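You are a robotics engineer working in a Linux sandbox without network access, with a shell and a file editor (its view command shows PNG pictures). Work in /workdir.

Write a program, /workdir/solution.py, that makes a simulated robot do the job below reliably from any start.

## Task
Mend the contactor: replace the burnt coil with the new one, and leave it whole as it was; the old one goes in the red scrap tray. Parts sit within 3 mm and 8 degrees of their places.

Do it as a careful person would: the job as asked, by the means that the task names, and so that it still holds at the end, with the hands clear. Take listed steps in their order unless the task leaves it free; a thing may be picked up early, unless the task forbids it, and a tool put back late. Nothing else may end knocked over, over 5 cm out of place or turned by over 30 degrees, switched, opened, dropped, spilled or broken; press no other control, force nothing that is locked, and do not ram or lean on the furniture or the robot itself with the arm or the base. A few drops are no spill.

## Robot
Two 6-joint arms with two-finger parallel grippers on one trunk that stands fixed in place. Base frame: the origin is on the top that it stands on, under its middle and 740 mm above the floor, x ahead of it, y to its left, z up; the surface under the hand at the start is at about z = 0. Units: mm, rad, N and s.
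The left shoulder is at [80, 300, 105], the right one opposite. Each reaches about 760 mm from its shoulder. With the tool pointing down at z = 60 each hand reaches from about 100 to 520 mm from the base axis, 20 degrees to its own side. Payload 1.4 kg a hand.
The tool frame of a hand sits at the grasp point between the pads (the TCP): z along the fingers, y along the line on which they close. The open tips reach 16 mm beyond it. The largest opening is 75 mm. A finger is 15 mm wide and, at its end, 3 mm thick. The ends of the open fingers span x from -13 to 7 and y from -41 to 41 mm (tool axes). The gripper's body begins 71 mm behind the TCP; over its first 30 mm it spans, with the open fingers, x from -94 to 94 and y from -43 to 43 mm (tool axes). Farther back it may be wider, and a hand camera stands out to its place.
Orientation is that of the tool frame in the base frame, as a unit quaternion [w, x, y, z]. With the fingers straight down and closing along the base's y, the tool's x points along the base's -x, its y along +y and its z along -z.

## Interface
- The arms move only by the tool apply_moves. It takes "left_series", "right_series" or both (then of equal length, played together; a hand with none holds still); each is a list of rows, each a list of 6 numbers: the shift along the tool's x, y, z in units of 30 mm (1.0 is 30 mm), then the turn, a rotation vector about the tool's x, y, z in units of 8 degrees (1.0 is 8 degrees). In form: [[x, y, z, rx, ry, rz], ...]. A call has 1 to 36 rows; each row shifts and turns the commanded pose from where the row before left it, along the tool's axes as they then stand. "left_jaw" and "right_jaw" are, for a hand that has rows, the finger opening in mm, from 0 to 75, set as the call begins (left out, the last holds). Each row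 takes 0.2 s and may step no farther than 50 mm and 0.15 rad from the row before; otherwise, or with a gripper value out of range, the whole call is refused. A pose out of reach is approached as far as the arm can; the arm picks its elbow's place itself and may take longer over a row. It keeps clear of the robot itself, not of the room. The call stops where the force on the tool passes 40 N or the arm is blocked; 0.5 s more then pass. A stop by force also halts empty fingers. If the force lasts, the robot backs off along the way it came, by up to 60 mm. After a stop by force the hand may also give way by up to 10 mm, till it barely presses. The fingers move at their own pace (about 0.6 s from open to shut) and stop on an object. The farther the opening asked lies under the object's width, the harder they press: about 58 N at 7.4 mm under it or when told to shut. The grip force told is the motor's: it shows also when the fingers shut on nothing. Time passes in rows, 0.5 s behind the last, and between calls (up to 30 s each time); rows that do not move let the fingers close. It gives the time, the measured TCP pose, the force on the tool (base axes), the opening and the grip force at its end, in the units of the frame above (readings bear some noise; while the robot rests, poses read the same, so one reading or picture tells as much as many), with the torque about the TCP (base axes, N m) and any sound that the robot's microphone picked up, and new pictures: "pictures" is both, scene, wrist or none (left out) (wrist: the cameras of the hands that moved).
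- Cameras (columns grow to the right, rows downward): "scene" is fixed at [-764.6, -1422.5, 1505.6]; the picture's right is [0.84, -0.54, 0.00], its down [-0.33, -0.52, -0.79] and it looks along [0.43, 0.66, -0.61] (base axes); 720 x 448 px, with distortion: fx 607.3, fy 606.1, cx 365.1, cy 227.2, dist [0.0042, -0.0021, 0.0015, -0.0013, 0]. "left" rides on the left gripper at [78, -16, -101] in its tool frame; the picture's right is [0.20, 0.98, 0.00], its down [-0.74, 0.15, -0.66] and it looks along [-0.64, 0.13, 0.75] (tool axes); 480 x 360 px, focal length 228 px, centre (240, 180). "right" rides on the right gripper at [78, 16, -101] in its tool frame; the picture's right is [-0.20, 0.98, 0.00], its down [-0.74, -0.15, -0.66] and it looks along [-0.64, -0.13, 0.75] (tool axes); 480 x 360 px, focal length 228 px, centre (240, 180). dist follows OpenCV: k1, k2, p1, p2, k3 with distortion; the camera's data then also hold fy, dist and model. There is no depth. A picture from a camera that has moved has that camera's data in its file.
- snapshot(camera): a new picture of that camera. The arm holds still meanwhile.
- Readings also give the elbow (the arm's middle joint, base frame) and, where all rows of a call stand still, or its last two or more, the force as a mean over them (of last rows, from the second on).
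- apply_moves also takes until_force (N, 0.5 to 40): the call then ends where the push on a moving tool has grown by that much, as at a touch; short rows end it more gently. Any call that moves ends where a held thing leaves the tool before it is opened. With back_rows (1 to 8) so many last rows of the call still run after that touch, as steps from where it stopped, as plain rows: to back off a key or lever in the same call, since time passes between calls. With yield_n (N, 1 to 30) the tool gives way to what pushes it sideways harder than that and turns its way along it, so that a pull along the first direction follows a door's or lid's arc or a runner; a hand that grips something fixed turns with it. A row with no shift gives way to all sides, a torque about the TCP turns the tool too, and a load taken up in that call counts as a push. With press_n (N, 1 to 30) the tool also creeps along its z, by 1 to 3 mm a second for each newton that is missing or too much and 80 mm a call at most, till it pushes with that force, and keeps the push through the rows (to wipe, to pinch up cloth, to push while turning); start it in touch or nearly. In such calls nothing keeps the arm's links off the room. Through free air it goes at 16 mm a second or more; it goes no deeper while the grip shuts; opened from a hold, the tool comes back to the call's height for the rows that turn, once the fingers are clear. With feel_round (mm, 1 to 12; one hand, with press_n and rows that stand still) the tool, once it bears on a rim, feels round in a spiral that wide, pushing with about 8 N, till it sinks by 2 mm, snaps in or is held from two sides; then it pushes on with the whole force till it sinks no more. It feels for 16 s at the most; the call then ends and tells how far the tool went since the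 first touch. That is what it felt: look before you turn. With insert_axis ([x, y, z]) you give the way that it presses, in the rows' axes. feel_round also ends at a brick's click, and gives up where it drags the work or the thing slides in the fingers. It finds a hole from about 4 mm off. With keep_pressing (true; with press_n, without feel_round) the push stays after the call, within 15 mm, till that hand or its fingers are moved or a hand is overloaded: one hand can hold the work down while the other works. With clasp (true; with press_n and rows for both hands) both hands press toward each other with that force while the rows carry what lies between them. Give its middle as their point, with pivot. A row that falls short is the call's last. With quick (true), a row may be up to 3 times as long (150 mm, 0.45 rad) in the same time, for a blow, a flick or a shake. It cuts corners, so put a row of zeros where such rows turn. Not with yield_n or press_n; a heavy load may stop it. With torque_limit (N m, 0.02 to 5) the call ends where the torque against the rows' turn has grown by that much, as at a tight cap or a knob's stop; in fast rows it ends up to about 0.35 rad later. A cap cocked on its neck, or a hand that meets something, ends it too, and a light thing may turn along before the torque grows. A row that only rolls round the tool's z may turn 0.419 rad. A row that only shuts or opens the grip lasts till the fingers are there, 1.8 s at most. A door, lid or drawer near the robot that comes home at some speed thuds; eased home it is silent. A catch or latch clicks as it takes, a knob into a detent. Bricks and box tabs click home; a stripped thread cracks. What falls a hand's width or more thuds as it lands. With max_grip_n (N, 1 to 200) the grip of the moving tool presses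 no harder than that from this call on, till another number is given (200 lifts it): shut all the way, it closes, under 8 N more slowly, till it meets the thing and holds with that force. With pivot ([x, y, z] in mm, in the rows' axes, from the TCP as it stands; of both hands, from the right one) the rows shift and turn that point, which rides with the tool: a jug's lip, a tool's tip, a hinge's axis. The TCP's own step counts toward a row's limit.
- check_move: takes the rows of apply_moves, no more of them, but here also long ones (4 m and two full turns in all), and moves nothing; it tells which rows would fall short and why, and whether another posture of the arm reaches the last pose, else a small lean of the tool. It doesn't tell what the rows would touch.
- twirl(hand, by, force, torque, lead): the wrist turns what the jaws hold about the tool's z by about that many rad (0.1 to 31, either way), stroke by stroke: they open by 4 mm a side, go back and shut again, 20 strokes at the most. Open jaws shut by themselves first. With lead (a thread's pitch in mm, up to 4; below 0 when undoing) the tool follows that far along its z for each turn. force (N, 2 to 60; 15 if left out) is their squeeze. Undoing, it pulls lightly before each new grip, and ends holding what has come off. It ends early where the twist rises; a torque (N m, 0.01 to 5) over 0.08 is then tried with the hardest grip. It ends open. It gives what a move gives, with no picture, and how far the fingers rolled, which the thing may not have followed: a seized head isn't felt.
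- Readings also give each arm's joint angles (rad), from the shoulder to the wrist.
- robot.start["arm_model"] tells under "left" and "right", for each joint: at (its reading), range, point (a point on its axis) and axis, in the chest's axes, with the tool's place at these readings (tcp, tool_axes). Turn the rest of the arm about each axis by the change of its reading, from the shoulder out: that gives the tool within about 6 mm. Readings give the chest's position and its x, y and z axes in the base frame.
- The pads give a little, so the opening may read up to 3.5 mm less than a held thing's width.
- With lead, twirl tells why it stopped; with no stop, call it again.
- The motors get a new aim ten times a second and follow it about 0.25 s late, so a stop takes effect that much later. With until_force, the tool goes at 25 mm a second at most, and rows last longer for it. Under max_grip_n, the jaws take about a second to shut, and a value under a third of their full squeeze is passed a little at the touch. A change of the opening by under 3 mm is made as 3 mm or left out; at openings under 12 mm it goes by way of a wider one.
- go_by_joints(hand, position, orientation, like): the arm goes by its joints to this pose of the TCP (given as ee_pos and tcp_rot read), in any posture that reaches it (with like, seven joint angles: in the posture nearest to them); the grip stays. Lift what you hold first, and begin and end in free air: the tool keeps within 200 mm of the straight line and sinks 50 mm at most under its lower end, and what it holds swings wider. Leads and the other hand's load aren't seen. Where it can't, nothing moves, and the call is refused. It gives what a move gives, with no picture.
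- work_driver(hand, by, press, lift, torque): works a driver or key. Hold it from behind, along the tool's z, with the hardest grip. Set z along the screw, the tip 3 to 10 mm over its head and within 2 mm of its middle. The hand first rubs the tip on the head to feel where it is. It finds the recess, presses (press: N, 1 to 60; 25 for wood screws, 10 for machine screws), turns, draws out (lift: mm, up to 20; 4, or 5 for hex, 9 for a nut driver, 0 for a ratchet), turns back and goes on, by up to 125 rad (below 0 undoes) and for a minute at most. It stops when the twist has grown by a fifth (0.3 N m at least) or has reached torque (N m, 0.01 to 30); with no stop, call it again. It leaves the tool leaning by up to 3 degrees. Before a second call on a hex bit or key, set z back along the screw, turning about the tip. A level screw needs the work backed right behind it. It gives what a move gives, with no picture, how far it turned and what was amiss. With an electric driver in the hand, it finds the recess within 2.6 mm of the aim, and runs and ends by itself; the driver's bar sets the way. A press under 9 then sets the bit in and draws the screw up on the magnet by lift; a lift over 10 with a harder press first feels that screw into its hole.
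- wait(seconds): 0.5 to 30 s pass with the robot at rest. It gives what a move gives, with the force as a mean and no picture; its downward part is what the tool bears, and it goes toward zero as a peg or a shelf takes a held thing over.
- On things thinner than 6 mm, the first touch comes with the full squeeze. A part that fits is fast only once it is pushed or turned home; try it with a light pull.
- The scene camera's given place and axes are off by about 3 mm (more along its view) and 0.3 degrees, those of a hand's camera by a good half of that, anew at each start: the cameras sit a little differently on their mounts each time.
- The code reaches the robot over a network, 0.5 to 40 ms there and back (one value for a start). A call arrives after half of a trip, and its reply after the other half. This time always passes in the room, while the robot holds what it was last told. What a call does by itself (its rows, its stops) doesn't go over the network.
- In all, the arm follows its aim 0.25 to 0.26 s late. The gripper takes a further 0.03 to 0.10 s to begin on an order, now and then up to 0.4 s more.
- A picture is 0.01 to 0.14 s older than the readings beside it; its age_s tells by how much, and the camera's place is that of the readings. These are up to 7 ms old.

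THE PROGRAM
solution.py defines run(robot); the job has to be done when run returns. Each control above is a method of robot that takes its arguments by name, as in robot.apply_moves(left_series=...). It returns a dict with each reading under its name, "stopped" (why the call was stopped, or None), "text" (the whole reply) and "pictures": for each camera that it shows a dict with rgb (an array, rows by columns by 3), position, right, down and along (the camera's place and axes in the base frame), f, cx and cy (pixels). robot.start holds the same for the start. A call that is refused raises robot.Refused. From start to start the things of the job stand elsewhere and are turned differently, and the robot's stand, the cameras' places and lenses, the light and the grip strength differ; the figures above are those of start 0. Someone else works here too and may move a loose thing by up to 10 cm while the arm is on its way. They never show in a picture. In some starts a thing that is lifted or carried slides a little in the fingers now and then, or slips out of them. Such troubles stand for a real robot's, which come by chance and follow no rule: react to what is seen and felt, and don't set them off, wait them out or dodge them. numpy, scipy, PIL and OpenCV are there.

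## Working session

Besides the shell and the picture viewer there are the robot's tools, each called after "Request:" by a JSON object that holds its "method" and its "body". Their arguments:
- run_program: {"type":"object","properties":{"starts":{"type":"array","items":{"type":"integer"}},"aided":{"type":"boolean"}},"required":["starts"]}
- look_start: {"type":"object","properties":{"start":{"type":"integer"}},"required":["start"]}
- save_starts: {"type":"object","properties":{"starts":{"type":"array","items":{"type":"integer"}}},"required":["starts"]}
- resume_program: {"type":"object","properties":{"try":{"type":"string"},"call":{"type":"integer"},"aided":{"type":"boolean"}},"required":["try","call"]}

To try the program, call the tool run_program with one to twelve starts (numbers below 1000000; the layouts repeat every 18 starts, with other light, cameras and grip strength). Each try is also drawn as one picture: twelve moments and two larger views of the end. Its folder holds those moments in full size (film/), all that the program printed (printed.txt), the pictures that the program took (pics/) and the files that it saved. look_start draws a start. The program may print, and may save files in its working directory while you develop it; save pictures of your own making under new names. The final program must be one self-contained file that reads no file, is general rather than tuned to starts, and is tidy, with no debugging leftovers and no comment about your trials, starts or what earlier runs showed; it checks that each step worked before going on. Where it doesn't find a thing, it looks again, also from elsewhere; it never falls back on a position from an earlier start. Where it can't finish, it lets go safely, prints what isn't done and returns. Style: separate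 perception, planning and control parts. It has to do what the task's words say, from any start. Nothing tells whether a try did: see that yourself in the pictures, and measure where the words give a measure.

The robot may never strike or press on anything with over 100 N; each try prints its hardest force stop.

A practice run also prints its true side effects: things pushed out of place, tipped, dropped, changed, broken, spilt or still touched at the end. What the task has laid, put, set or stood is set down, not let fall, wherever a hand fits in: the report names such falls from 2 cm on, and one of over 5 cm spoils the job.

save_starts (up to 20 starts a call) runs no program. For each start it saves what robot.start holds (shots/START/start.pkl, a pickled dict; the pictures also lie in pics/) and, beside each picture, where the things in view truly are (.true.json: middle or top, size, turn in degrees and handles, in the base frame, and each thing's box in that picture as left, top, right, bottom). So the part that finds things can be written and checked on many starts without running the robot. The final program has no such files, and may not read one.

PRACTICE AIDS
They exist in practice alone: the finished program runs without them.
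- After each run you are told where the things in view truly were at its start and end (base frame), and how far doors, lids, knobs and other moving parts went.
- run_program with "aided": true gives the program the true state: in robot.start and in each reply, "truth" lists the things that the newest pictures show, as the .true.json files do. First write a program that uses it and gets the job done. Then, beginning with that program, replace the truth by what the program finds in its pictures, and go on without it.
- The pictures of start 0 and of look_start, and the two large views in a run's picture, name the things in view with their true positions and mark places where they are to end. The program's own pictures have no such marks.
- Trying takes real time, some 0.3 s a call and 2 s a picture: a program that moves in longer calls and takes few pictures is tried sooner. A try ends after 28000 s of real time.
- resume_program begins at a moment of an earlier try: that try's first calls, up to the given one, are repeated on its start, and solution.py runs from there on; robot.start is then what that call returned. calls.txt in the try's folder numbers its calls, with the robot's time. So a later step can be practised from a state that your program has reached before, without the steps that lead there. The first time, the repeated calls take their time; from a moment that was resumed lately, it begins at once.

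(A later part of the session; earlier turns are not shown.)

Request:
{"method": "run_program", "body": {"starts": [3,7], "aided": true}}

```text
start 3: the program ran to its end; ended at 496 s after 302 calls; force stops 0; side effects: none; picture: runs/019_start3/film.png
truly, at the start (base frame, mm): new coil middle [231.0, 180.0, 15.0], turned -43.0 degrees; contact carrier middle [300.0, 50.0, 91.0], turned -90.0 degrees; contactor cover middle [300.0, 50.0, 70.0], turned -90.0 degrees; red scrap tray top [320.0, -220.0, 3.0], turned -90.0 degrees; red scrap tray middle [320.0, -220.0, 20.0], turned -90.0 degrees; parts box middle [620.0, -420.0, 25.0], turned -96.0 degrees; contactor leaflet middle [535.0, -32.0, 133.0], turned -86.0 degrees
truly, at the end (base frame, mm): contact carrier middle [299.0, 50.0, 91.0], turned -90.0 degrees; contactor cover middle [300.0, 50.0, 70.0], turned -90.0 degrees; burnt coil middle [323.0, -219.0, 18.0], turned -1.0 degrees; red scrap tray top [320.0, -220.0, 3.0], turned -90.0 degrees; red scrap tray middle [320.0, -220.0, 20.0], turned -90.0 degrees; parts box middle [620.0, -420.0, 25.0], turned -96.0 degrees
Done: the new coil is in, the contactor is whole, the burnt coil is in the scrap tray.
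calls 302 time 496 cpu 66

start 7: the program ran to its end; ended at 309 s after 187 calls; force stops 0; side effects: none; picture: runs/019_start7/film.png
truly, at the start (base frame, mm): new coil middle [20.0, 88.0, 15.0], turned -23.0 degrees; contact carrier middle [200.0, -50.0, 91.0], turned -90.0 degrees; contactor cover middle [200.0, -50.0, 70.0], turned -90.0 degrees; red scrap tray top [220.0, -320.0, 3.0], turned -90.0 degrees; red scrap tray middle [220.0, -320.0, 20.0], turned -90.0 degrees; contactor leaflet middle [461.0, -98.0, 133.0], turned -93.0 degrees; parts box middle [520.0, -520.0, 25.0], turned -96.0 degrees; spray bottle middle [730.0, 50.0, 255.0], turned 90.0 degrees; duct cover middle [820.0, 300.0, 123.0], turned 90.0 degrees
truly, at the end (base frame, mm): new coil middle [20.0, 88.0, 15.0], turned -23.0 degrees; contact carrier middle [200.0, -50.0, 91.0], turned -90.0 degrees; contactor cover middle [200.0, -50.0, 70.0], turned -90.0 degrees; red scrap tray top [220.0, -320.0, 3.0], turned -90.0 degrees; red scrap tray middle [220.0, -320.0, 20.0], turned -90.0 degrees; parts box middle [520.0, -520.0, 25.0], turned -96.0 degrees; contactor leaflet middle [461.0, -98.0, 133.0], turned -93.0 degrees
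truly, parts that move: spray bottle trigger turns from 0 (shut) to 20 (open) degrees: -0 at the start, -0 to -0 on the way, -0 at the end
Trouble: no hand can take the new coil to the bench.
Trouble: no hand can take the new coil to the bench.
Trouble: no hand can take the new coil to the bench.
Trouble: no hand can take the new coil to the bench.
Trouble: no hand can take the new coil to the bench.
Trouble: no hand can take the new coil to the bench.
Trouble: no hand can take the new coil to the bench.
Trouble: no hand can take the new coil to the bench.
Trouble: no hand can take the new coil to the bench.
Trouble: no hand can take the new coil to the bench.
Trouble: no hand can take the new coil to the bench.
Trouble: no hand can take the new coil to the bench.
Trouble: no hand can take the new coil to the bench.
Trouble: no hand can take the new coil to the bench.
Trouble: no hand can take the new coil to the bench.
Trouble: no hand can take the new coil to the bench.
Not done: cover to the bench; contact carrier to the bench; armature to the bench; burnt coil to the scrap tray; new coil to the contactor; armature to the contactor; contact carrier to the contactor; cover to the contactor
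calls 187 time 309 cpu 165
```

```bash
cd /workdir; dev/lg 019_start3 0 400 170 | grep -v -E "move (left|right)|> (rise|feel_down|bear_down|feasible|carry|release|grasp)" | head -230
```

```text
[ 0] > survey
[ 0] locate leaflet r330 merit 6.8 score 2.47 q 0.84 n 192 [525.19 -24.32 6.69] yaw 6.6 tilt 1.7 ERR [-9.58 3.81 7.14] yaw 2.6 3.1s
[ 5] locate contactor r380 merit 6.5 score 3.37 q 0.74 n 302 [305.72 50.29 1.21] yaw 0.4 tilt 0.6 2.3s
[ 5] view scene a=True q=0.71 n=386 innov [ 0.12 -0.01 -0.32] [-11.2 2.55 0.99] True mah 0/128 q0=0.71
[ 5] view right a=True q=0.69 n=157 innov [ 1.17 -0.88 2.71] [-5.34 14.78 6.23] True mah 2/113 q0=0.71
[ 5] view left a=True q=0.74 n=302 innov [ 0.42 -0.54 0.28] [ 8.81 -4.44 1.24] True mah 2/135 q0=0.74
[ 5] locate leaflet r330 merit 6.7 score 3.20 q 0.75 n 442 [531.83 -29.46 -6.78] yaw 4.4 tilt 0.4 ERR [-2.91 2.1 -6.28] yaw 0.4 3.3s
[ 5] locate scrap tray r420 merit 4.9 score 1.49 q 0.63 n 242 [ 319.24 -216.57 -6.95] yaw 0.0 tilt 1.4 ERR [-1.21 3.23 -6.96] yaw 0.0 1.7s
[ 5] locate new coil r420 merit 5.4 score 2.88 q 0.68 n 73 [226.12 180.59 -0.02] yaw 47.1 tilt 0.1 ERR [-4.89 0.57 0.05] yaw 0.1 7.6s
[ 5] > bring cover bench
[ 5] > take cover bench
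[ 5] > approach cover bench
[ 5] transfers ['cover', 'bench'] 4 plans 0.2s
[ 5] plan cost 4.4 left w58 grip-tilt 25 bench target [358.68 291.18 0. ] yaw 0.0 tilt 0.0
[ 5] plan cost 5.2 left w58 grip-tilt 35 bench target [358.68 291.18 0. ] yaw 0.0 tilt 0.0
[ 9] view left a=True q=0.88 n=384 innov [-0.83 -0.17 0.26] [-1.13 -1.91 2.34] True mah 2/227 q0=0.89
[ 9] sits cover True q 0.89 n 259 rel [ 0.26 -0.04 -0.15] [-0.04 -0.1 0.07] ERR [-1.16 1.99 -0.1 ] yaw 0.1
[ 12] view left a=True q=0.66 n=744 innov [-0.11 -0.21 0.09] [-0.99 -0.56 -0.47] True mah 6/123 q0=0.66
[ 14] > unsnap left
[ 27] > put_down bench left
[ 29] view left a=False q=0.09 n=23 innov [0. 0. 0.] [0. 0. 0.] None
[ 29] held cover True q 0.56 n 548 change [-0.26 -1.21 -0.21] [0.26 0.75 0.24] rel [ 58.29 240.98 29.61] [-0.41 -0.97 -0.14] ERR [-4.39 6.47 -1.35] yaw -0.1
[ 29] > check_spot cover
[ 29] bare True 0/306 of 5040
[ 37] view left a=False q=0.00 n=0 innov [0. 0. 0.] [0. 0. 0.] None
[ 37] locate cover r25 merit 6.8 score 1.79 q 0.94 n 267 [358.12 293. -0.92] yaw 0.2 tilt 0.6 ERR [-5.69 6.55 -0.88] yaw 0.2 0.2s
[ 37] > bring contact carrier bench
[ 37] > take contact carrier bench
[ 37] > approach contact carrier bench
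[ 37] transfers ['contact carrier', 'bench'] 8 plans 0.2s
[ 37] plan cost 5.8 left w36 grip-tilt 15 bench target [178.17 -97.85 0. ] yaw -60.0 tilt 0.0
[ 37] plan cost 7.0 right w36 grip-tilt 30 bench target [238.17 -97.85 0. ] yaw 60.0 tilt 0.0
[ 41] view left a=True q=0.86 n=269 innov [ 0.05 0.49 -0.05] [-0.33 0.62 0.46] True mah 1/208 q0=0.87
[ 41] sits contact carrier True q 0.80 n 363 rel [ 0. -0.08 -0.43] [-1. -0.25 -0.09] ERR [-1.77 2.39 -1.18] yaw -0.1
[ 43] view left a=True q=0.84 n=404 innov [-0.24 0.02 0.03] [ 0.12 0.23 -1.13] True mah 3/202 q0=0.85
[ 48] > put_down bench left
[ 50] view left a=True q=0.67 n=250 innov [-1. -0.01 0.07] [ 3.06 -3.94 -0.42] True mah 4/104 q0=0.67
[ 50] held contact carrier True q 0.59 n 263 change [-1.19 0.59 0.08] [-0.59 0.36 0.66] rel [-124.68 -144.66 29.13] [ -0.83 0.44 -59.52] ERR [-4.48 0.55 1.38] yaw 0.7
[ 50] > check_spot contact carrier
[ 50] bare True 0/616 of 1815
[ 58] view left a=True q=0.73 n=266 innov [-0.41 0.31 -0.04] [-0.63 0.43 1.12] True mah 1/139 q0=0.75
[ 58] locate contact carrier r25 merit 3.3 score -0.25 q 0.64 n 354 [ 177.77 -100.92 1.36] yaw -60.6 tilt 0.1 ERR [-4.2 1.1 0.61] yaw 0.4 0.3s
[ 58] locate contact carrier r160 merit 3.1 score -0.46 q 0.64 n 354 [ 177.77 -100.92 1.37] yaw -60.6 tilt 0.1 ERR [-4.21 1.11 0.62] yaw 0.4 0.4s
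[ 58] > bring armature bench
[ 58] > take armature bench
[ 58] > approach armature bench
[ 58] transfers ['armature', 'bench'] 5 plans 0.1s
[ 58] plan cost 7.0 left w20 grip-tilt 15 bench target [506.68 290.52 0. ] yaw -60.0 tilt 0.0
[ 58] plan cost 8.7 left w20 grip-tilt 15 bench target [236.68 350.52 0. ] yaw 60.0 tilt 0.0
[ 62] view left a=True q=0.84 n=336 innov [0.6 0.5 0.36] [-0.69 3.76 -1.4 ] True mah 4/197 q0=0.84
[ 62] sits armature True q 0.78 n 115 rel [ 0.54 1.35 -2.15] [ 0.05 -0.48 -0.42] ERR [-3.04 1.12 -2.15] yaw -0.2
[ 65] view left a=True q=0.84 n=452 innov [-0.08 -0.13 -0.25] [-1.25 -1.12 -1.23] True mah 9/199 q0=0.84
[ 69] > put_down bench left
[ 71] view left a=False q=0.63 n=37 innov [0. 0. 0.] [0. 0. 0.] None
[ 71] held armature True q 0.71 n 103 change [ 0.73 0.21 -0.39] [ 0.02 -0.89 -0.75] rel [211.83 239.88 26.26] [ 0.37 0.84 -60.8 ] ERR [-6.78 4.21 -2.24] yaw 0.5
[ 71] > check_spot armature
[ 71] bare True 0/702 of 1458
[ 79] view left a=False q=0.68 n=36 innov [0. 0. 0.] [0. 0. 0.] None
[ 79] locate armature r25 merit 6.0 score 2.24 q 0.75 n 142 [506.36 290.73 1.14] yaw -55.6 tilt 0.1 ERR [-6.63 3.71 0.64] yaw 0.4 0.1s
[ 79] > bring burnt coil scrap tray
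[ 79] > take burnt coil scrap tray
[ 79] > approach burnt coil scrap tray
[ 79] transfers ['burnt coil', 'scrap tray'] 10 plans 0.2s
[ 79] plan cost 2.7 right w46 grip-tilt 15 scrap tray target [ 319.18 -216.6 -3.95] yaw 90.0 tilt 1.4
[ 79] plan cost 3.3 right w46 grip-tilt 20 scrap tray target [ 319.18 -216.6 -3.95] yaw 90.0 tilt 1.4
[ 84] view right a=True q=0.72 n=466 innov [-0.07 1.16 0.13] [ 8.8 -8.88 1.38] True mah 6/134 q0=0.72
[ 84] sits burnt coil True q 0.71 n 180 rel [ 0.43 0.45 -0.72] [ 0.74 -0.62 0.42] ERR [-1.99 1.53 -0.65] yaw 0.8
[ 87] view right a=True q=0.69 n=532 innov [ 0.23 -0.3 -0.19] [ 1.61 -1.18 -1.03] True mah 8/125 q0=0.69
[ 90] > put_down scrap tray right
[ 92] view right a=True q=0.76 n=95 innov [-0.28 0.01 0.07] [ 0.01 1.72 -0.88] True mah 1/143 q0=0.77
[ 92] held burnt coil True q 0.57 n 206 change [-0.13 0.15 0.13] [ 0.98 -0.09 -0.16] rel [ 21.01 -269.08 64.32] [-0.55 -1.06 89.69] ERR [-1.06 0.97 -0.61] yaw 1.1
[ 92] locate scrap tray r25 merit 5.3 score 1.14 q 0.79 n 250 [ 322.37 -217.65 -7.57] yaw 0.2 tilt 1.0 ERR [ 2.06 2.23 -7.58] yaw 0.2 0.2s
[ 99] view right a=True q=0.79 n=148 innov [-0.32 0.12 0.12] [-0.99 2.65 -1.28] True mah 2/162 q0=0.80
[ 99] locate burnt coil r15 merit 5.9 score 2.27 q 0.70 n 208 [ 321.07 -218.29 2.32] yaw 89.7 tilt 0.2 ERR [-1.88 0.69 -0.61] yaw 0.7 0.2s
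[ 99] > bring new coil contactor
[ 99] > take new coil contactor
[ 99] > approach new coil contactor
[ 99] transfers ['new coil', 'contactor'] 15 plans 0.1s
[ 99] plan cost 3.1 left w46 grip-tilt 15 contactor target [296.6 51.18 31. ] yaw 0.4 tilt 0.0
[ 99] plan cost 3.5 left w46 grip-tilt 10 contactor target [296.6 51.18 31. ] yaw 0.4 tilt 0.0
[104] view left a=True q=0.65 n=232 innov [ 0.17 1.02 -0.31] [-2.75 -0.81 1.43] True mah 7/100 q0=0.67
[104] locate new coil r25 merit 5.0 score 1.44 q 0.68 n 216 [228.31 180.62 -1.74] yaw 47.3 tilt 0.6 ERR [-2.8 0.52 -1.67] yaw 0.3 0.2s
[106] view left a=True q=0.59 n=256 innov [ 0.16 -0.25 0.21] [ 0.55 -0.54 -1.54] True mah 7/79 q0=0.60
[106] refine new coil q 0.56 n 244 rel [-0.66 1.05 0.9 ] [-0.02 -0.24 -0.28] ERR [-4.07 0.7 -0.77] yaw 0.1
[108] > fit_in left
[109] > line_up 46 2.5 left
[110] view left a=True q=0.80 n=420 innov [-0.35 -0.46 0.01] [ 1.3 -0.59 1.03] True mah 2/179 q0=0.81
[110] held new coil True q 0.63 n 206 change [-0.07 0.07 -0.25] [-0.45 -0.27 0.41] rel [-1.23 -0.99 77.15] [0.3 0.5 0.11] ERR [-3.95 1.48 0.23] yaw 0.6
[111] > line_up 26 0.9 left
[112] view left a=True q=0.76 n=454 innov [-0.03 -0.3 0.27] [0.86 1.34 0.14] True mah 13/159 q0=0.77
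[112] held new coil True q 0.62 n 207 change [-0.23 0.03 -0.24] [ 0.19 -0.1 -0.14] rel [-1.04 -0.83 57.59] [-0.11 0.21 -0.55] ERR [-3.83 1.88 0.66] yaw 0.9
[114] view left a=True q=0.76 n=458 innov [-0.03 -0.23 0.02] [ 0.15 0.2 -0.02] True mah 2/159 q0=0.77
[114] held new coil True q 0.61 n 208 change [-0.13 0.01 -0.11] [-0.02 0.05 0.03] rel [-0.19 -0.25 57.64] [ 0.06 -0.07 -0.42] ERR [-4.07 1.47 0.72] yaw 0.0
[115] > settle left
[117] > gap left
[118] view left a=True q=0.77 n=528 innov [-0.1 -0.19 -0.06] [-0.18 -0.49 -0.85] True mah 3/166 q0=0.77
[118] held new coil True q 0.58 n 190 change [-0.26 -0.17 -0.13] [ 0.07 -0.03 0.02] rel [-0.65 -0. 31.78] [-0.35 -0.11 -0.13] ERR [-4.57 1.89 0.85] yaw 0.3
[122] view left a=True q=0.80 n=456 innov [-0.01 0.28 -0.07] [-0.83 -0.03 1.06] True mah 4/181 q0=0.81
[122] sits new coil True q 0.74 n 200 rel [-0.07 -0.27 0.26] [-0.19 -0.41 -0.33] ERR [-4.1 1.6 0.34] yaw 0.1
[122] > bring armature contactor
[122] > take armature contactor
[122] > approach armature contactor
[122] transfers ['armature', 'contactor'] 9 plans 0.1s
[122] plan cost 3.5 left w20 grip-tilt 20 contactor target [296.08 51.82 55.5 ] yaw 0.4 tilt 0.0
[122] plan cost 3.8 left w20 grip-tilt 25 contactor target [296.08 51.82 55.5 ] yaw 0.4 tilt 0.0
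[126] view left a=False q=0.00 n=0 innov [0. 0. 0.] [0. 0. 0.] None
[126] locate armature r25 merit 5.6 score 2.30 q 0.68 n 127 [504.89 294.52 -1. ] yaw -55.0 tilt 0.1 ERR [-8.12 7.51 -1.5 ] yaw 1.0 0.1s
[129] view left a=False q=0.00 n=0 innov [0. 0. 0.] [0. 0. 0.] None
[129] refine armature q 0.63 n 128 rel [ 4.45 0.2 -4.23] [-0.3 0.46 0.37] ERR [-5.29 3.95 -5.74] yaw 1.3
[133] > fit_in left
[135] > line_up 26 2.5 left
[136] view left a=True q=0.81 n=389 innov [-0.05 -0.02 0.01] [ 0.21 -0.35 0.71] True mah 0/179 q0=0.81
[136] held armature True q 0.62 n 103 change [-0.02 -0.75 -0.14] [2.09 0.09 0.34] rel [ 0.04 3.14 80.14] [ 0.76 0.22 -0.05] ERR [-0.88 2.82 -2.36] yaw 0.4
[138] view left a=True q=0.81 n=401 innov [0.08 0.18 0.09] [ 0.04 0.82 -0.63] True mah 3/183 q0=0.82
[138] held armature True q 0.64 n 102 change [-0.03 -0.66 -0.09] [ 1.95 0.17 -1.36] rel [ 1.51 -0.56 78.74] [-0.13 -0.24 -0.1 ] ERR [ 1.54 2.3 -3.76] yaw 0.3
[139] > line_up 10 0.9 left
[140] view left a=True q=0.83 n=432 innov [-0.06 -0.04 -0.1 ] [-0.31 -0.31 -0.59] True mah 2/194 q0=0.83
[140] held armature True q 0.61 n 97 change [ 0.16 -0.04 0.17] [0.1 0.43 0.03] rel [-2.82 1.21 63.78] [ 0.55 0.36 -0.07] ERR [ 1.25 2.93 -3.72] yaw 0.4
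[142] view left a=True q=0.82 n=431 innov [ 0.02 -0.23 0.02] [ 1. -0.01 0.56] True mah 4/186 q0=0.82
[142] held armature True q 0.62 n 100 change [0.19 0.06 0.08] [-0.23 0.03 0.18] rel [-0.28 0.38 64.3 ] [ 0.7 -0.29 0.1 ] ERR [ 1.64 3.1 -4.2 ] yaw 0.5
[143] > settle left
[145] > gap left
[146] view left a=True q=0.82 n=446 innov [-0.09 -0.01 0.23] [ 0.65 0.5 -0.47] True mah 3/189 q0=0.82
[146] held armature True q 0.60 n 102 change [ 0. 0.21 -0. ] [-0.51 -0.13 0.35] rel [-1.24 -2.04 59.77] [-0.32 0.04 -0.6 ] ERR [ 0.77 2.87 -3.73] yaw -0.2
[146] > wiggle 4
[150] > gap left
[151] view left a=True q=0.81 n=442 innov [-0.04 -0.03 -0. ] [-0.27 -0.2 0.04] True mah 0/181 q0=0.81
[151] held armature True q 0.62 n 101 change [ 0.02 0.02 -0.02] [0.01 0.01 0. ] rel [-1.06 -2.38 59.97] [-1.23 -0.13 -0.79] ERR [ 0.92 2.71 -3.53] yaw 0.7
[151] > wiggle 7
[155] > gap left
[156] view left a=True q=0.70 n=457 innov [-0.13 0.18 -0.18] [ 0.22 -1.1 -0.17] True mah 4/127 q0=0.70
[156] held armature True q 0.65 n 95 change [-0.04 -0.01 -0.03] [-0.1 -0.08 0.17] rel [ 2.41 -0.51 52.76] [-0.8 -1.2 -0.62] ERR [-0.81 2.52 -2.74] yaw -0.2
[160] view left a=True q=0.78 n=324 innov [-0.23 0.17 -0.09] [-0.11 1.37 -0.75] True mah 5/167 q0=0.79
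[160] sits armature True q 0.81 n 146 rel [-0.07 -0.31 -1.49] [ 1.82 -0.27 -0.32] ERR [-3.09 2.17 -1.5 ] yaw 0.1
[160] > bring contact carrier contactor
[160] > take contact carrier contactor
[160] > approach contact carrier contactor
[160] transfers ['contact carrier', 'contactor'] 8 plans 0.1s
[160] plan cost 2.6 left w36 grip-tilt 15 contactor target [296.03 51.85 71. ] yaw 0.4 tilt 0.0
[160] plan cost 2.7 left w36 grip-tilt 20 contactor target [296.03 51.85 71. ] yaw 0.4 tilt 0.0
[164] view left a=True q=0.73 n=220 innov [-0.49 0.18 -0.12] [-1.17 -1.65 2.09] True mah 2/134 q0=0.74
[164] locate contact carrier r25 merit 3.5 score -0.19 q 0.66 n 376 [ 177.13 -100.24 2.45] yaw -60.4 tilt 0.2 ERR [-4.81 1.8 1.7 ] yaw 0.6 0.3s
[164] locate contact carrier r160 merit 3.3 score -0.31 q 0.66 n 378 [ 177.1 -100.22 2.53] yaw -60.4 tilt 0.3 ERR [-4.83 1.83 1.78] yaw 0.6 0.3s
[167] view left a=True q=0.57 n=113 innov [-0.2 -0.17 0.04] [ 0.88 -0.4 -0.4 ] True mah 0/63 q0=0.58
[167] refine contact carrier q 0.70 n 376 rel [-0.21 -0.6 -0.69] [-0.18 -0.2 -0.08] ERR [-5.44 1.79 1.09] yaw 0.5
[169] > fit_in left
[170] > line_up 26 2.5 left
[171] view left a=True q=0.85 n=292 innov [0.51 0.29 0.34] [-0.33 2.97 -0.41] True mah 3/201 q0=0.85
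[171] held contact carrier True q 0.59 n 280 change [-0. -0.56 -0.46] [-0.53 -0.86 0.52] rel [ -0.39 -3.16 102.03] [-0.3 -1.07 -0.55] ERR [-3.9 1.9 -0.73] yaw -0.1
[173] view left a=True q=0.77 n=306 innov [ 0.03 0.11 -0.05] [ 0.62 -0.69 -0.59] True mah 4/159 q0=0.78
[173] held contact carrier True q 0.60 n 282 change [-0.15 0.07 -0.02] [-0.02 0. -0.01] rel [-1.83 1.91 99.48] [0.11 0.23 0.04] ERR [-4.91 1.81 -1.27] yaw 0.5
[174] > line_up 12 0.9 left
[175] view left a=True q=0.77 n=370 innov [-0.06 -0. -0.12] [-0.08 -0.65 -0.09] True mah 1/157 q0=0.77
[175] held contact carrier True q 0.59 n 283 change [0.09 0.94 0.15] [-0.17 0.03 -0.36] rel [-0.17 -0.05 83.14] [0.09 0.87 0.18] ERR [-5.01 1.88 -1.62] yaw 0.6
[176] > settle left
[178] > gap left
[179] view left a=True q=0.73 n=394 innov [ 0.11 0.33 -0.16] [-0.37 -0.21 -0.71] True mah 2/140 q0=0.74
[179] held contact carrier True q 0.59 n 281 change [-0.15 -0.53 -0.07] [ 0.21 -0.01 0.19] rel [ 0.25 0.29 78.1 ] [-0.96 -0.95 0.1 ] ERR [-5.18 1.57 -0.66] yaw 0.6
[179] > wiggle 4
[183] > gap left
[184] view left a=True q=0.70 n=392 innov [0.17 0.31 0.06] [ 0.19 0.55 -0.6 ] True mah 2/129 q0=0.71
[184] held contact carrier True q 0.59 n 281 change [-0.17 -0.32 -0.14] [-0.04 -0.06 0.29] rel [ 0.33 0.14 78.8 ] [-1.63 -1.95 -0.29] ERR [-5.4 1.66 -0.97] yaw 0.2
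[184] > wiggle 7
[188] > gap left
[189] view left a=True q=0.70 n=385 innov [-0.06 0.21 0.01] [ 0.1 -0.1 0.22] True mah 1/127 q0=0.71
[189] held contact carrier True q 0.59 n 302 change [-0.25 -0.2 -0.1 ] [ 0. -0.05 0.2 ] rel [ 2.74 0. 79.56] [-3.11 -2.86 -0.52] ERR [-5.29 2.05 -0.24] yaw -0.0
[190] > gap left
[191] view left a=True q=0.70 n=384 innov [-0.06 0.14 0.06] [ 0.5 -0.01 0.55] True mah 2/125 q0=0.71
[191] held contact carrier True q 0.60 n 302 change [-0.13 -0.05 -0.01] [-0.05 -0. 0.08] rel [ 2.72 -0.04 79.73] [-3.23 -2.93 -0.52] ERR [-5.32 2.06 -0.08] yaw -0.0
[191] > gap left
[192] view left a=True q=0.70 n=379 innov [-0.01 -0.05 0.04] [-1.31 0. 0.13] True mah 31/152 q0=0.76
[192] held contact carrier True q 0.60 n 302 change [-0.07 -0.02 -0.01] [-0.01 0.03 -0.01] rel [ 3.27 -0.06 79.74] [-3.29 -2.98 -0.54] ERR [-4.82 2.07 -0.06] yaw -0.0
[192] > line_up 12 0.9 left
[193] view left a=True q=0.74 n=377 innov [-0. -0.09 0.05] [-0.77 0.02 0.18] True mah 13/153 q0=0.77
[193] held contact carrier True q 0.60 n 302 change [-0.02 0.05 0. ] [ 0.01 0.02 -0.05] rel [ 3.5 -0.07 79.67] [-3.31 -2.93 -0.55] ERR [-4.59 2.06 -0.13] yaw -0.0
[195] view left a=True q=0.77 n=370 innov [-0.02 -0.12 -0.2 ] [-0.33 -0.37 0.39] True mah 2/157 q0=0.77
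[195] held contact carrier True q 0.60 n 302 change [0.1 0.48 0.1 ] [-0.12 0.01 -0.14] rel [ 1.58 1.61 80.39] [0.2 0.3 0.31] ERR [-5.44 1.55 -0.36] yaw -0.3
[197] view left a=True q=0.85 n=372 innov [ 0.07 -0.06 0.1 ] [-0.27 0.38 0.09] True mah 2/203 q0=0.85
[197] held contact carrier True q 0.61 n 294 change [-0.1 -0.38 -0.03] [ 0.12 -0.02 0.15] rel [ 1.47 -0.06 81.04] [-0.57 0.4 0.32] ERR [-4.48 2.14 -0.71] yaw -0.2
[199] view left a=True q=0.76 n=377 innov [-0.01 -0.11 -0.18] [ 0.18 -0.42 0.11] True mah 2/149 q0=0.76
[199] held contact carrier True q 0.60 n 301 change [-0.02 -0.13 -0.06] [ 0.03 -0.03 0.04] rel [ 0.69 1.16 80.88] [-0.07 0.2 0.01] ERR [-5.34 1.18 -0.87] yaw -0.6
[201] view left a=True q=0.76 n=380 innov [-0.02 0.01 0.12] [ 0.14 0.61 -0.52] True mah 2/153 q0=0.76
[201] held contact carrier True q 0.62 n 291 change [-0.06 0.25 0.08] [-0.07 0.03 -0.08] rel [ 0.2 0.19 80.71] [-0.48 0.62 0.46] ERR [-5.69 1.35 -1.04] yaw -0.1
[203] > settle left
[205] > gap left
[206] view left a=True q=0.76 n=387 innov [-0.08 0.19 -0.13] [ 0.26 -1.11 -0.39] True mah 3/152 q0=0.76
[206] held contact carrier True q 0.60 n 296 change [0.13 0.2 0.01] [-0.02 -0.02 -0.01] rel [ 1.38 -0.9 78.03] [-0.53 -0.84 -0.17] ERR [-5.98 1.27 -0.72] yaw 0.3
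[206] > wiggle 4
[210] > gap left
[211] view left a=True q=0.76 n=382 innov [ 0.08 0.11 -0.06] [0.22 0.55 0.16] True mah 1/151 q0=0.76
[211] held contact carrier True q 0.59 n 302 change [ 0.01 0.06 -0. ] [0.03 0. 0.08] rel [ 1.39 -1.2 78.63] [-0.66 -1.66 -0.83] ERR [-5.24 2.02 -0.13] yaw -0.4
[211] > wiggle 7
[215] > gap left
[216] view left a=True q=0.78 n=333 innov [ 0.08 0.16 -0.04] [-0.29 -0.44 -0.15] True mah 1/159 q0=0.78
[216] held contact carrier True q 0.55 n 284 change [-0.17 -0.02 -0.02] [-0.09 -0.03 0.19] rel [ 6.05 -3.32 79.88] [-1.44 -3.29 -1.55] ERR [-6.12 2.2 0.09] yaw -0.1
[217] > gap left
[218] view left a=True q=0.78 n=332 innov [ 0.11 0.11 -0.08] [0.01 0.06 0.01] True mah 1/159 q0=0.78
[218] held contact carrier True q 0.54 n 284 change [-0.04 0.06 0.01] [-0. 0.01 -0.01] rel [ 6.04 -3.3 79.87] [-1.5 -3.25 -1.61] ERR [-6.13 2.25 0.08] yaw -0.1
[218] > gap left
[219] view left a=True q=0.78 n=332 innov [ 0.08 0.09 -0.04] [ 0.02 -0.05 0.05] True mah 1/159 q0=0.78
[219] held contact carrier True q 0.54 n 284 change [-0.03 -0.02 -0.01] [-0.02 -0. 0.05] rel [ 6.02 -3.3 79.89] [-1.55 -3.28 -1.61] ERR [-6.17 2.27 0.1 ] yaw -0.1
[219] > line_up 12 0.9 left
[220] view left a=True q=0.79 n=332 innov [ 0.05 0.06 -0.03] [ 0.03 -0.03 0.02] True mah 0/165 q0=0.79
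[220] held contact carrier True q 0.54 n 283 change [ 0.01 -0.07 0. ] [-0.02 0. 0.05] rel [ 6.01 -3.28 79.93] [-1.55 -3.36 -1.6 ] ERR [-6.21 2.29 0.14] yaw -0.1
[222] view left a=True q=0.82 n=372 innov [-0.11 -0.11 0.35] [-0.24 0.98 0.25] True mah 7/193 q0=0.84
[222] held contact carrier True q 0.59 n 291 change [0.12 0.1 0.01] [ 0.08 -0.02 -0.05] rel [ 1.32 0.75 79.33] [ 0.93 -0.06 -0.7 ] ERR [-4.8 2.44 -0.43] yaw 0.7
[224] view left a=True q=0.83 n=376 innov [-0.15 -0.2 0.06] [-0.46 -0.4 0.94] True mah 6/198 q0=0.84
[224] held contact carrier True q 0.59 n 300 change [ 0.1 -0.09 -0.04] [-0.03 -0.03 0.11] rel [ 0.49 1.2 79.51] [ 1.19 -0.01 -0.7 ] ERR [-4.62 1.8 -0.24] yaw -0.3
[226] view left a=True q=0.74 n=380 innov [-0.06 0.05 -0.08] [ 0.54 -0.25 0.18] True mah 2/146 q0=0.75
[226] held contact carrier True q 0.58 n 301 change [-0.01 0.22 0.06] [ 0.04 0.04 -0.12] rel [-0.39 0.54 80.14] [ 1. 0.14 -0.35] ERR [-5.46 2.2 -0.62] yaw 0.1
[228] view left a=True q=0.77 n=369 innov [ 0. 0.06 -0.12] [-0.2 -0.22 -0.47] True mah 2/157 q0=0.77
[228] held contact carrier True q 0.59 n 304 change [ 0.02 -0.18 -0.05] [ 0.09 -0.01 0.02] rel [-0.04 0.28 82.11] [ 0.82 -0.42 -0.09] ERR [-5.29 2. -0.64] yaw 0.3
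[229] > settle left
[231] > gap left
[232] view left a=True q=0.75 n=390 innov [0. 0.13 0.11] [ 0.98 0.49 -1.1 ] True mah 4/149 q0=0.76
[232] held contact carrier True q 0.60 n 292 change [-0.03 0.07 0.02] [-0.08 -0.04 0.09] rel [ 0.7 -0.5 78.2] [-0.68 -1.11 -0.75] ERR [-5.75 1.71 -0.56] yaw -0.3
[232] > wiggle 4
[236] > gap left
[237] view left a=True q=0.72 n=392 innov [ 0.08 0.22 -0.08] [-0.36 0.02 0.05] True mah 1/133 q0=0.72
[237] held contact carrier True q 0.59 n 283 change [0. 0.23 0.05] [ 0.03 0.02 -0.08] rel [ 0.46 -0.56 78.49] [-1.67 -1.15 -1. ] ERR [-6.01 1.99 -0.27] yaw 0.4
[237] > wiggle 7
[241] > gap left
[242] view left a=True q=0.72 n=372 innov [-0.05 0.23 -0.12] [ 0.19 -0.69 -0.04] True mah 2/131 q0=0.72
[242] held contact carrier True q 0.57 n 303 change [-0.01 -0.15 -0.01] [-0.02 -0.04 0.15] rel [ 3.3 -0.84 79.33] [-2.07 -2.42 -1.23] ERR [-5.57 1.86 -0.45] yaw 0.2
[243] > gap left
[244] view left a=True q=0.72 n=372 innov [ 0.02 0.26 -0.08] [-0.12 0.18 0.18] True mah 2/135 q0=0.73
[244] held contact carrier True q 0.57 n 303 change [-0.01 0.06 0. ] [ 0.01 -0.01 -0. ] rel [ 3.19 -0.82 79.48] [-2.06 -2.39 -1.18] ERR [-5.67 1.9 -0.3 ] yaw 0.3
[244] > gap left
[245] view left a=True q=0.68 n=368 innov [ 0.07 -0.28 0.14] [-1.48 0.04 0.45] True mah 37/148 q0=0.76
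[245] held contact carrier True q 0.58 n 302 change [-0.02 -0.01 -0. ] [-0.01 -0. -0.03] rel [ 3.79 -0.85 79.33] [-2.09 -2.4 -1.22] ERR [-5.08 1.87 -0.45] yaw 0.2
```

```bash
cd /workdir; dev/lg 019_start7 0 40 260 | head -90
```

```text
[ 0] > survey
[ 0] locate leaflet r330 merit 5.8 score 1.77 q 0.74 n 290 [453.35 -91.89 4.66] yaw -1.3 tilt 1.7 ERR [-6.03 2.87 5.11] yaw 1.7 3.0s
[ 1] move left 12r d=[ 144.24 -100.89 -67.75] -> [224.7 261.6 186.9] F[1.5 0.2 0.4] w75.0 g0.1 
[ 2] move right 12r d=[ 57.59 64.89 -59.97] -> [ 224.6 -262.2 185.5] F[1.1 0.5 0.9] w75.0 g0.1 
[ 5] locate contactor r380 merit 6.5 score 3.98 q 0.72 n 432 [193.25 -46.98 4.67] yaw 2.3 tilt 0.6 2.5s
[ 5] view scene a=True q=0.64 n=420 innov [-0.04 0.02 -2.2 ] [ 7.78 -3.09 5.25] True mah 1/99 q0=0.64
[ 5] view right a=True q=0.72 n=438 innov [0.65 0.11 2.17] [-6.68 1.33 4.69] True mah 2/135 q0=0.72
[ 5] view left a=True q=0.56 n=321 innov [ 2.43 -0.83 1.29] [ 8.43 4.41 -13.36] True mah 5/71 q0=0.57
[ 5] locate leaflet r330 merit 5.7 score 2.88 q 0.57 n 338 [464.13 -98.37 -0.33] yaw -2.9 tilt 0.2 ERR [ 2.5 -0.76 0.17] yaw 0.1 3.2s
[ 5] locate scrap tray r420 merit 4.9 score 0.52 q 0.89 n 126 [ 222.18 -321.62 -1.85] yaw 0.4 tilt 0.5 ERR [ 2.14 -1.79 -1.85] yaw 0.4 1.5s
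[ 5] locate new coil r420 merit 2.1 score 0.18 q 0.43 n 81 [18.56 88.08 0.15] yaw 67.2 tilt 0.0 ERR [-1.44 0.09 0.22] yaw 0.2 6.6s
[ 5] > hunt new coil
[ 5] > look_round 0
[ 5] > feasible left
[ 6] move right 12r d=[ 70.61 -127.85 -28.93] -> [ 213.5 -400.1 184.9] F[ 0.1 0.5 -0.9] w75.0 g0.0 
[ 8] move left 14r d=[-264.43 37.12 83.42] -> [296.7 14.9 152.9] F[-1.2 2.5 -1.4] w75.0 g0.2 
[ 9] view left a=True q=0.61 n=470 innov [-0.24 -0.38 -0.01] [-2.65 -1.95 4.24] True mah 3/91 q0=0.61
[ 9] > feasible left
[ 11] move left 18r d=[ 21.69 -42.81 -7.14] -> [257.3 21.6 153.7] F[ 1.2 -2.2 0.5] w75.0 g0.0 
[ 12] view left a=True q=0.69 n=517 innov [-0.64 0.3 0.52] [2.67 0.83 1.22] True mah 8/128 q0=0.70
[ 13] view scene a=True q=0.62 n=418 innov [-0.04 0.12 -0.14] [-0.05 0.22 0.3 ] True mah 0/93 q0=0.62
[ 13] locate new coil r220 merit 0.0 score 0.00 q 0.00 n 0 [167.65 190.84 -3.33] yaw -16.2 tilt 26.6 ERR [143.74 108.35 -4.85] yaw 6.8 5.3s
[ 13] locate new coil 50 None
[ 13] locate new coil 50 None
[ 13] locate new coil 50 None
[ 13] > look_round 2
[ 13] > feasible right
[ 14] move left 19r d=[145.47 376.79 -73.16] -> [209. 405.3 187.3] F[1.1 0.3 1.5] w75.0 g0.0 
[ 16] move right 20r d=[-347.39 251.97 118.05] -> [280.2 -18.8 154.1] F[-1.1 -2.1 -1.4] w75.0 g0.0 
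[ 17] view right a=True q=0.82 n=348 innov [0.14 0.05 0.02] [ 5.98 -2.51 1.49] True mah 4/187 q0=0.83
[ 17] > feasible left
[ 18] move right 20r d=[ 378.8 -209.64 -124.43] -> [ 210. -403.4 188.6] F[1.3 0. 0.4] w75.0 g0.2 
[ 20] move left 22r d=[-295.68 -50.14 160.87] -> [333.6 116.2 161.1] F[-1.9 1.4 -0.9] w75.0 g0.0 
[ 21] view left a=True q=0.58 n=371 innov [0.38 0.23 0.05] [-1.69 1.02 -3.18] True mah 2/78 q0=0.58
[ 22] view scene a=True q=0.62 n=418 innov [ 0.01 0.09 -0.07] [-0.18 0.23 0.35] True mah 0/92 q0=0.62
[ 22] locate new coil r220 merit 0.0 score 0.00 q 0.00 n 0 [191.78 213.4 11.45] yaw 40.2 tilt 63.5 ERR [180.7 115.28 3.17] yaw -26.8 5.7s
[ 22] locate new coil 50 None
[ 22] locate new coil 50 None
[ 22] locate new coil 50 None
[ 22] > look_round 0
[ 22] > feasible right
[ 23] move left 22r d=[ 298.15 17.42 -163.1 ] -> [206.9 407. 184.8] F[0.7 0.3 0.5] w75.0 g0.2 
[ 25] move right 14r d=[-33.74 263.71 66.95] -> [ 303.4 -137.3 155. ] F[-1.2 -1.5 -1. ] w75.0 g0.1 
[ 26] view right a=True q=0.89 n=66 innov [0.16 0.55 0.1 ] [-4.71 1.62 0.3 ] True mah 3/218 q0=0.90
[ 26] > feasible right
[ 28] move right 18r d=[-20.37 -31.64 3.07] -> [ 332.8 -155.1 151.5] F[-1.5 -1.7 -1.2] w75.0 g0.1 
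[ 29] view right a=True q=0.66 n=475 innov [ 0.3 -0.43 -0.27] [ 0.9 -1.31 0.78] True mah 4/109 q0=0.66
[ 30] view scene a=True q=0.61 n=308 innov [0.11 0. 0.06] [-0.08 0.18 0.11] True mah 0/82 q0=0.60
[ 30] locate new coil r220 merit 1.3 score 0.00 q 0.36 n 43 [ 358.31 -273.99 6.32] yaw -17.6 tilt 23.8 ERR [ 334.85 -356.99 5.12] yaw 5.4 7.1s
[ 30] locate new coil 50 None
[ 30] locate new coil 50 None
[ 30] locate new coil 50 None
[ 30] > look_round 0
[ 30] > feasible left
[ 31] move right 15r d=[ 258.9 -127.03 -96.09] -> [ 209. -404.6 186.1] F[1.7 0.4 0.1] w75.0 g0.0 
[ 33] move left 19r d=[-295.99 -91.24 83.26] -> [344.1 152.3 155. ] F[-1.3 1.2 -1.8] w75.0 g0.1 
[ 34] view left a=True q=0.56 n=185 innov [-0.11 -0.27 0.17] [-0.05 0.94 0.34] True mah 0/64 q0=0.57
[ 34] > feasible left
[ 36] move left 18r d=[ 19.65 -39.44 -1.5 ] -> [311.4 145. 151.9] F[ 1. -2.4 0.9] w75.0 g0.1 
[ 37] view left a=True q=0.81 n=73 innov [-0.02 -0.22 0.25] [ 1.63 -0.08 0.59] True mah 1/168 q0=0.82
[ 38] view scene a=True q=0.61 n=418 innov [ 0.01 0.07 -0.02] [-0.1 0.13 0.21] True mah 0/90 q0=0.61
[ 38] locate new coil r220 merit 0.0 score 0.00 q 0.00 n 0 [135.25 226.13 -5.64] yaw -16.2 tilt 26.6 ERR [111.34 143.64 -7.17] yaw 6.8 5.6s
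[ 38] > look_round 0
[ 38] > feasible right
[ 39] move left 14r d=[101.51 257.42 -61.39] -> [206.9 405.7 186.6] F[1.7 0. 1.9] w75.0 g0.0 
```

```bash
cd /workdir; dev/lg 019_start3 174 180 220; echo ...; dev/lg 019_start3 244 310 190 | grep -v -E "> (rise|feel_down|bear_down|feasible|carry|release|grasp)|view left"
```

```text
[174] move left 7r d=[ 3.52 -1.16 19.37] uf6 -> [300.4 44.9 107.1] F[-0.2 0.8 0.2] w35.1 g54.3 
[174] > line_up 12 0.9 left
[175] view left a=True q=0.77 n=370 innov [-0.06 -0. -0.12] [-0.08 -0.65 -0.09] True mah 1/157 q0=0.77
[175] held contact carrier True q 0.59 n 283 change [0.09 0.94 0.15] [-0.17 0.03 -0.36] rel [-0.17 -0.05 83.14] [0.09 0.87 0.18] ERR [-5.01 1.88 -1.62] yaw 0.6
[175] > feel_down
[176] move left 6r d=[ 0.67 -0.51 1.6 ] uf6 -> [299.8 44.9 102. ] F[ 1.4 -1.5 2.8] w35.1 g54.5 
[176] > settle left
[176] > bear_down
[177] move left 4r d=[1.2 0.14 3.81] -> [299.7 45.1 101.9] F[ 0.6 -0.4 3.8] w35.1 g53.6 
[178] move left 4r d=[1.2 0.14 3.81] -> [299.8 45.2 101.7] F[ 0.5 -0.8 7.1] w35.1 g54.3 
[178] > gap left
[179] view left a=True q=0.73 n=394 innov [ 0.11 0.33 -0.16] [-0.37 -0.21 -0.71] True mah 2/140 q0=0.74
[179] held contact carrier True q 0.59 n 281 change [-0.15 -0.53 -0.07] [ 0.21 -0.01 0.19] rel [ 0.25 0.29 78.1 ] [-0.96 -0.95 0.1 ] ERR [-5.18 1.57 -0.66] yaw 0.6
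[179] > wiggle 4
[180] move left 15r d=[0. 0. 0.] -> [299.8 45.4 102. ] F[-0.4 -0.2 5.9] w35.1 g54.3 
...
[244] held contact carrier True q 0.57 n 303 change [-0.01 0.06 0. ] [ 0.01 -0.01 -0. ] rel [ 3.19 -0.82 79.48] [-2.06 -2.39 -1.18] ERR [-5.67 1.9 -0.3 ] yaw 0.3
[244] > gap left
[245] held contact carrier True q 0.58 n 302 change [-0.02 -0.01 -0. ] [-0.01 -0. -0.03] rel [ 3.79 -0.85 79.33] [-2.09 -2.4 -1.22] ERR [-5.08 1.87 -0.45] yaw 0.2
[245] > line_up 12 0.9 left
[246] held contact carrier True q 0.57 n 293 change [0.01 0. 0.02] [ 0.01 0.03 -0.04] rel [ 4.07 -0.85 79.23] [-2.09 -2.36 -1.23] ERR [-4.79 1.87 -0.55] yaw 0.2
[247] move left 4r d=[ 3.42 -1.67 -2.68] -> [297.5 44.1 103.5] F[-1.9 2. -1.6] w35.1 g54.2 
[248] held contact carrier True q 0.60 n 302 change [ 0.14 0.16 -0.03] [-0. -0.01 -0.11] rel [-2.94 -0.02 80.29] [ 0.5 0.48 -0.43] ERR [-5.85 1.76 -0.46] yaw 0.0
[249] move left 5r d=[-4.97 0.6 -3.46] -> [301.9 44.2 104.3] F[ 2. -0.4 -1.3] w35.1 g54.3 
[250] held contact carrier True q 0.58 n 278 change [0.13 0.22 0.1 ] [ 0.1 0.01 -0.21] rel [ 2.92 0.12 80.48] [ 0.72 -0.63 0.24] ERR [-4.37 1.88 -0.27] yaw 0.7
[251] move left 4r d=[ 5.26 1.38 -2.03] -> [299.7 44.9 104.2] F[ 0.3 -0.1 -0.1] w35.1 g54.0 
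[252] held contact carrier True q 0.59 n 295 change [-0.14 -0.07 -0.03] [-0.07 -0.05 0.17] rel [ 0.76 0.84 80.45] [ 0.69 -0.07 0.15] ERR [-4.34 1.59 -0.3 ] yaw 0.6
[253] move left 4r d=[-0.55 -1.47 0.17] -> [299.3 44.4 104.2] F[ 0.3 -0.1 0.4] w35.1 g54.0 
[254] held contact carrier True q 0.59 n 300 change [-0.09 -0.18 -0.04] [ 0.02 -0.02 0.09] rel [ 0.19 0.17 80.44] [ 0.43 -0. -0.13] ERR [-4.88 2. -0.31] yaw 0.3
[255] move left 6r d=[ 2.97 1.97 11.12] uf6 -> [298.3 44.5 95.9] F[ 1. -2.1 1.6] w35.1 g54.7 
[255] > settle left
[256] move left 4r d=[1.07 0.15 3.85] -> [298.2 44.4 95.5] F[ 0.2 -0.9 3.7] w35.1 g54.7 
[257] move left 4r d=[1.07 0.15 3.85] -> [298.3 44.7 95.2] F[ 0.5 -1. 3.6] w35.1 g54.2 
[257] > gap left
[258] held contact carrier True q 0.61 n 300 change [ 0.09 0.05 -0.01] [ 0. -0.03 -0.03] rel [-1.09 -0.43 71.84] [-0.57 -0.23 -0.11] ERR [-4.21 1.71 -0.91] yaw 0.3
[259] move left 5r d=[-2.04 -0.53 -5.93] -> [298.2 44.6 95.3] F[-0.4 0.9 1.5] w35.1 g54.0 
[260] move left 4r d=[0. 0. 0.] {'left_jaw': 54.0} -> [298.6 44.2 95.4] F[-0.2 -1.1 0.3] w54.1 g0.0 
[261] move left 8r d=[-17.46 -3.96 -57.88] -> [297.9 44.2 155.8] F[-1.7 1.4 -1.6] w54.1 g0.0 
[262] sits contact carrier True q 0.79 n 363 rel [-0.6 -0.48 -0.62] [-0.52 -0.6 0.06] ERR [-3.84 1.65 -1.37] yaw 0.5
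[262] > bring cover contactor
[262] > take cover contactor
[262] > approach cover contactor
[262] transfers ['cover', 'contactor'] 6 plans 0.0s
[262] plan cost 1.9 left w58 grip-tilt 25 contactor target [295.96 51.96 26. ] yaw 0.4 tilt 0.0
[262] plan cost 2.2 left w58 grip-tilt 20 contactor target [295.96 51.96 26. ] yaw 0.4 tilt 0.0
[264] move left 4r d=[ 0. 0. -0.] {'left_jaw': 75.0} -> [297.7 43.2 156.4] F[ 0.1 0.9 -1.5] w75.0 g0.1 
[265] move left 13r d=[-60.58 246.24 25.93] -> [367.9 288.4 140.2] F[ 1.8 -1.5 0.8] w75.0 g0.1 
[266] locate cover r25 merit 6.4 score 1.37 q 0.95 n 249 [355.32 291.32 -2.12] yaw 0.7 tilt 0.8 ERR [-8.41 4.73 -2.07] yaw 0.7 0.2s
[267] move left 4r d=[ 4.39 -1.94 1.73] -> [365.1 286.3 136.5] F[1.7 1.2 0.8] w75.0 g0.1 
[268] move left 20r d=[37.29 1.26 74.06] uf6 -> [365. 287. 58.2] F[-0.6 -0.6 1. ] w75.0 g0.1 
[269] refine cover q 0.59 n 562 rel [-0.7 -1.31 -0.54] [-0.01 -0.17 0.03] ERR [-9.23 3.43 -2.63] yaw 0.7
[270] move left 4r d=[ 0.19 -2.16 -2.17] -> [362.6 286.2 56.3] F[-1.1 -0.5 0.6] w75.0 g0.1 
[271] move left 4r d=[0. 0. 0.] {'left_jaw': 48.0} -> [362.6 286.1 56.2] F[-1.4 -0.3 0.9] w57.8 g55.0 
[272] move left 6r d=[-21.58 0.08 -33.77] -> [359.7 286.8 82.2] F[ 0.2 -0.4 -3. ] w57.8 g55.2 
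[272] > fit_in left
[273] move left 24r d=[ 35.58 -240.68 -105.39] -> [293.4 46.2 176.9] F[ 0.2 0.6 -1.7] w57.8 g55.3 
[273] > line_up 98 2.5 left
[274] held cover True q 0.66 n 544 change [0.41 0.19 0.05] [-0.47 -0.39 -0.3 ] rel [ -5.79 3.12 118.13] [ 1.96 1.53 -0.16] ERR [-3.67 1.54 -0.86] yaw 0.3
[275] move left 4r d=[-4.07 0.59 -5.43] -> [294.9 45.6 176.6] F[ 1. -0.8 -0.7] w57.8 g55.3 
[276] move left 5r d=[-5.17 -1.8 -5.65] -> [295.8 44.4 179.3] F[ 0.4 0.8 -2.9] w57.8 g55.5 
[277] held cover True q 0.64 n 543 change [-0.01 -0. -0.01] [ 0.01 0.01 -0.02] rel [ -1.49 -0.09 120.3 ] [ 0.49 -0.42 -0.16] ERR [-2.89 1.49 -0.65] yaw 0.3
[278] move left 15r d=[25.43 3.7 48.96] uf6 -> [295.1 45.4 128.8] F[ 1.3 -1.4 -1.5] w57.8 g55.6 
[278] > line_up 47 0.9 left
[279] held cover True q 0.65 n 543 change [ 0.01 -0.01 0. ] [-0.01 0. 0.03] rel [-3.04 1.19 70.5 ] [ 0.75 -0.03 -0.04] ERR [-3.12 2.54 0.54] yaw 0.4
[280] move left 4r d=[-3.08 -3.08 1.65] -> [296.8 43.1 129.4] F[ 1.3 -1.1 -1.8] w57.8 g55.0 
[281] held cover True q 0.66 n 544 change [ 0.02 -0.03 0.05] [-0. -0.01 0.03] rel [-0.9 -0.12 70.93] [ 0.8 -0.83 0.04] ERR [-4.56 2.21 -0.03] yaw 0.5
[282] move left 4r d=[-1.56 -1.66 -2.91] -> [296.9 42.6 129.1] F[-0.4 -0.1 -2.7] w57.8 g55.4 
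[283] held cover True q 0.65 n 544 change [-0.02 0.02 -0.01] [ 0.02 -0.01 -0.03] rel [-2.54 -2.34 70.83] [ 0.04 -0.09 -0.33] ERR [-4.63 2.58 -0.12] yaw 1.1
[284] move left 4r d=[0.83 4.29 3.84] -> [299. 45.2 128.8] F[-0.7 0.3 -2.2] w57.8 g55.2 
[285] held cover True q 0.65 n 544 change [0.01 0.01 0.01] [ 0.01 0.01 -0.01] rel [-0.3 0.35 70.83] [0.07 0.02 0.15] ERR [-4.33 2.26 -0.12] yaw 0.6
[286] move left 10r d=[14.89 1.22 28.26] uf6 -> [298.9 44.2 102.4] F[-0.7 0.8 -1. ] w57.8 g54.9 
[286] > line_up 19 0.9 left
[287] held cover True q 0.66 n 543 change [-0.01 -0. -0.04] [-0.01 -0.04 0.03] rel [-0.46 -0.38 44.9 ] [-0.06 -0.09 -0.21] ERR [-4.56 2.62 0.95] yaw 0.2
[288] move left 7r d=[ 6.47 1.23 16.01] uf6 -> [299.3 44.7 86. ] F[-0.5 0. -0.6] w57.8 g55.4 
[288] > settle left
[289] move left 4r d=[1.72 0.24 3.6 ] -> [299.6 44.8 85. ] F[-0.3 -1.2 3.5] w57.8 g55.3 
[290] move left 4r d=[1.72 0.24 3.6 ] -> [299.5 44.7 84.8] F[-2.8 0. 4.5] w57.8 g55.1 
[290] > gap left
[291] held cover True q 0.65 n 544 change [ 0.02 -0.03 0.06] [0.04 0.04 0.05] rel [ 0.18 0.1 28.05] [-0.06 -0.09 0.05] ERR [-4.92 2.11 1.1 ] yaw 0.5
[291] > snap left
[292] move left 4r d=[1.72 0.24 3.6 ] -> [299.2 45. 84.6] F[-2.4 -0.4 8.3] w57.8 g55.2 
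[293] move left 4r d=[1.72 0.24 3.6 ] -> [298.9 44.9 84.4] F[-2.1 -0.4 9.4] w57.8 g55.8 
[294] move left 4r d=[1.72 0.24 3.6 ] -> [298.6 45.1 84.1] F[-2.3 -0.4 11.7] w57.8 g55.8 
[295] move left 4r d=[1.72 0.24 3.6 ] -> [298.5 45.2 83.9] F[-2.8 1.1 14.2] w57.8 g55.3 
[296] move left 4r d=[1.72 0.24 3.6 ] -> [298.7 44.9 82.6] F[-4.1 -2.2 16.7] w57.8 g55.3 HEARD snap 
[297] move left 4r d=[1.72 0.24 3.6 ] -> [298.7 44.9 82.3] F[-6.2 -2.5 19.6] w57.8 g55.9 
[298] move left 9r d=[-14.2 -3.79 -30.8 ] -> [298.8 44.7 84.2] F[-0.2 -2.8 2.2] w57.8 g55.9 
[299] move left 4r d=[0. 0. 0.] {'left_jaw': 75.0} -> [299.1 44.1 84.2] F[0.9 0.1 0.6] w74.9 g0.1 
[300] move left 9r d=[-36.82 -5.02 -69.69] -> [300.1 44. 164.8] F[-0.4 0.8 -1.9] w74.9 g0.1 
[301] sits cover True q 0.89 n 272 rel [ 0.14 0.11 -0.02] [ 0.08 -0.07 -0.02] ERR [-4. 2.05 0.03] yaw 0.4
[302] move left 18r d=[ 61.32 363.59 -57.18] -> [219.7 412.1 197.6] F[ 1.7 -0.4 1. ] w74.9 g0.0 
```

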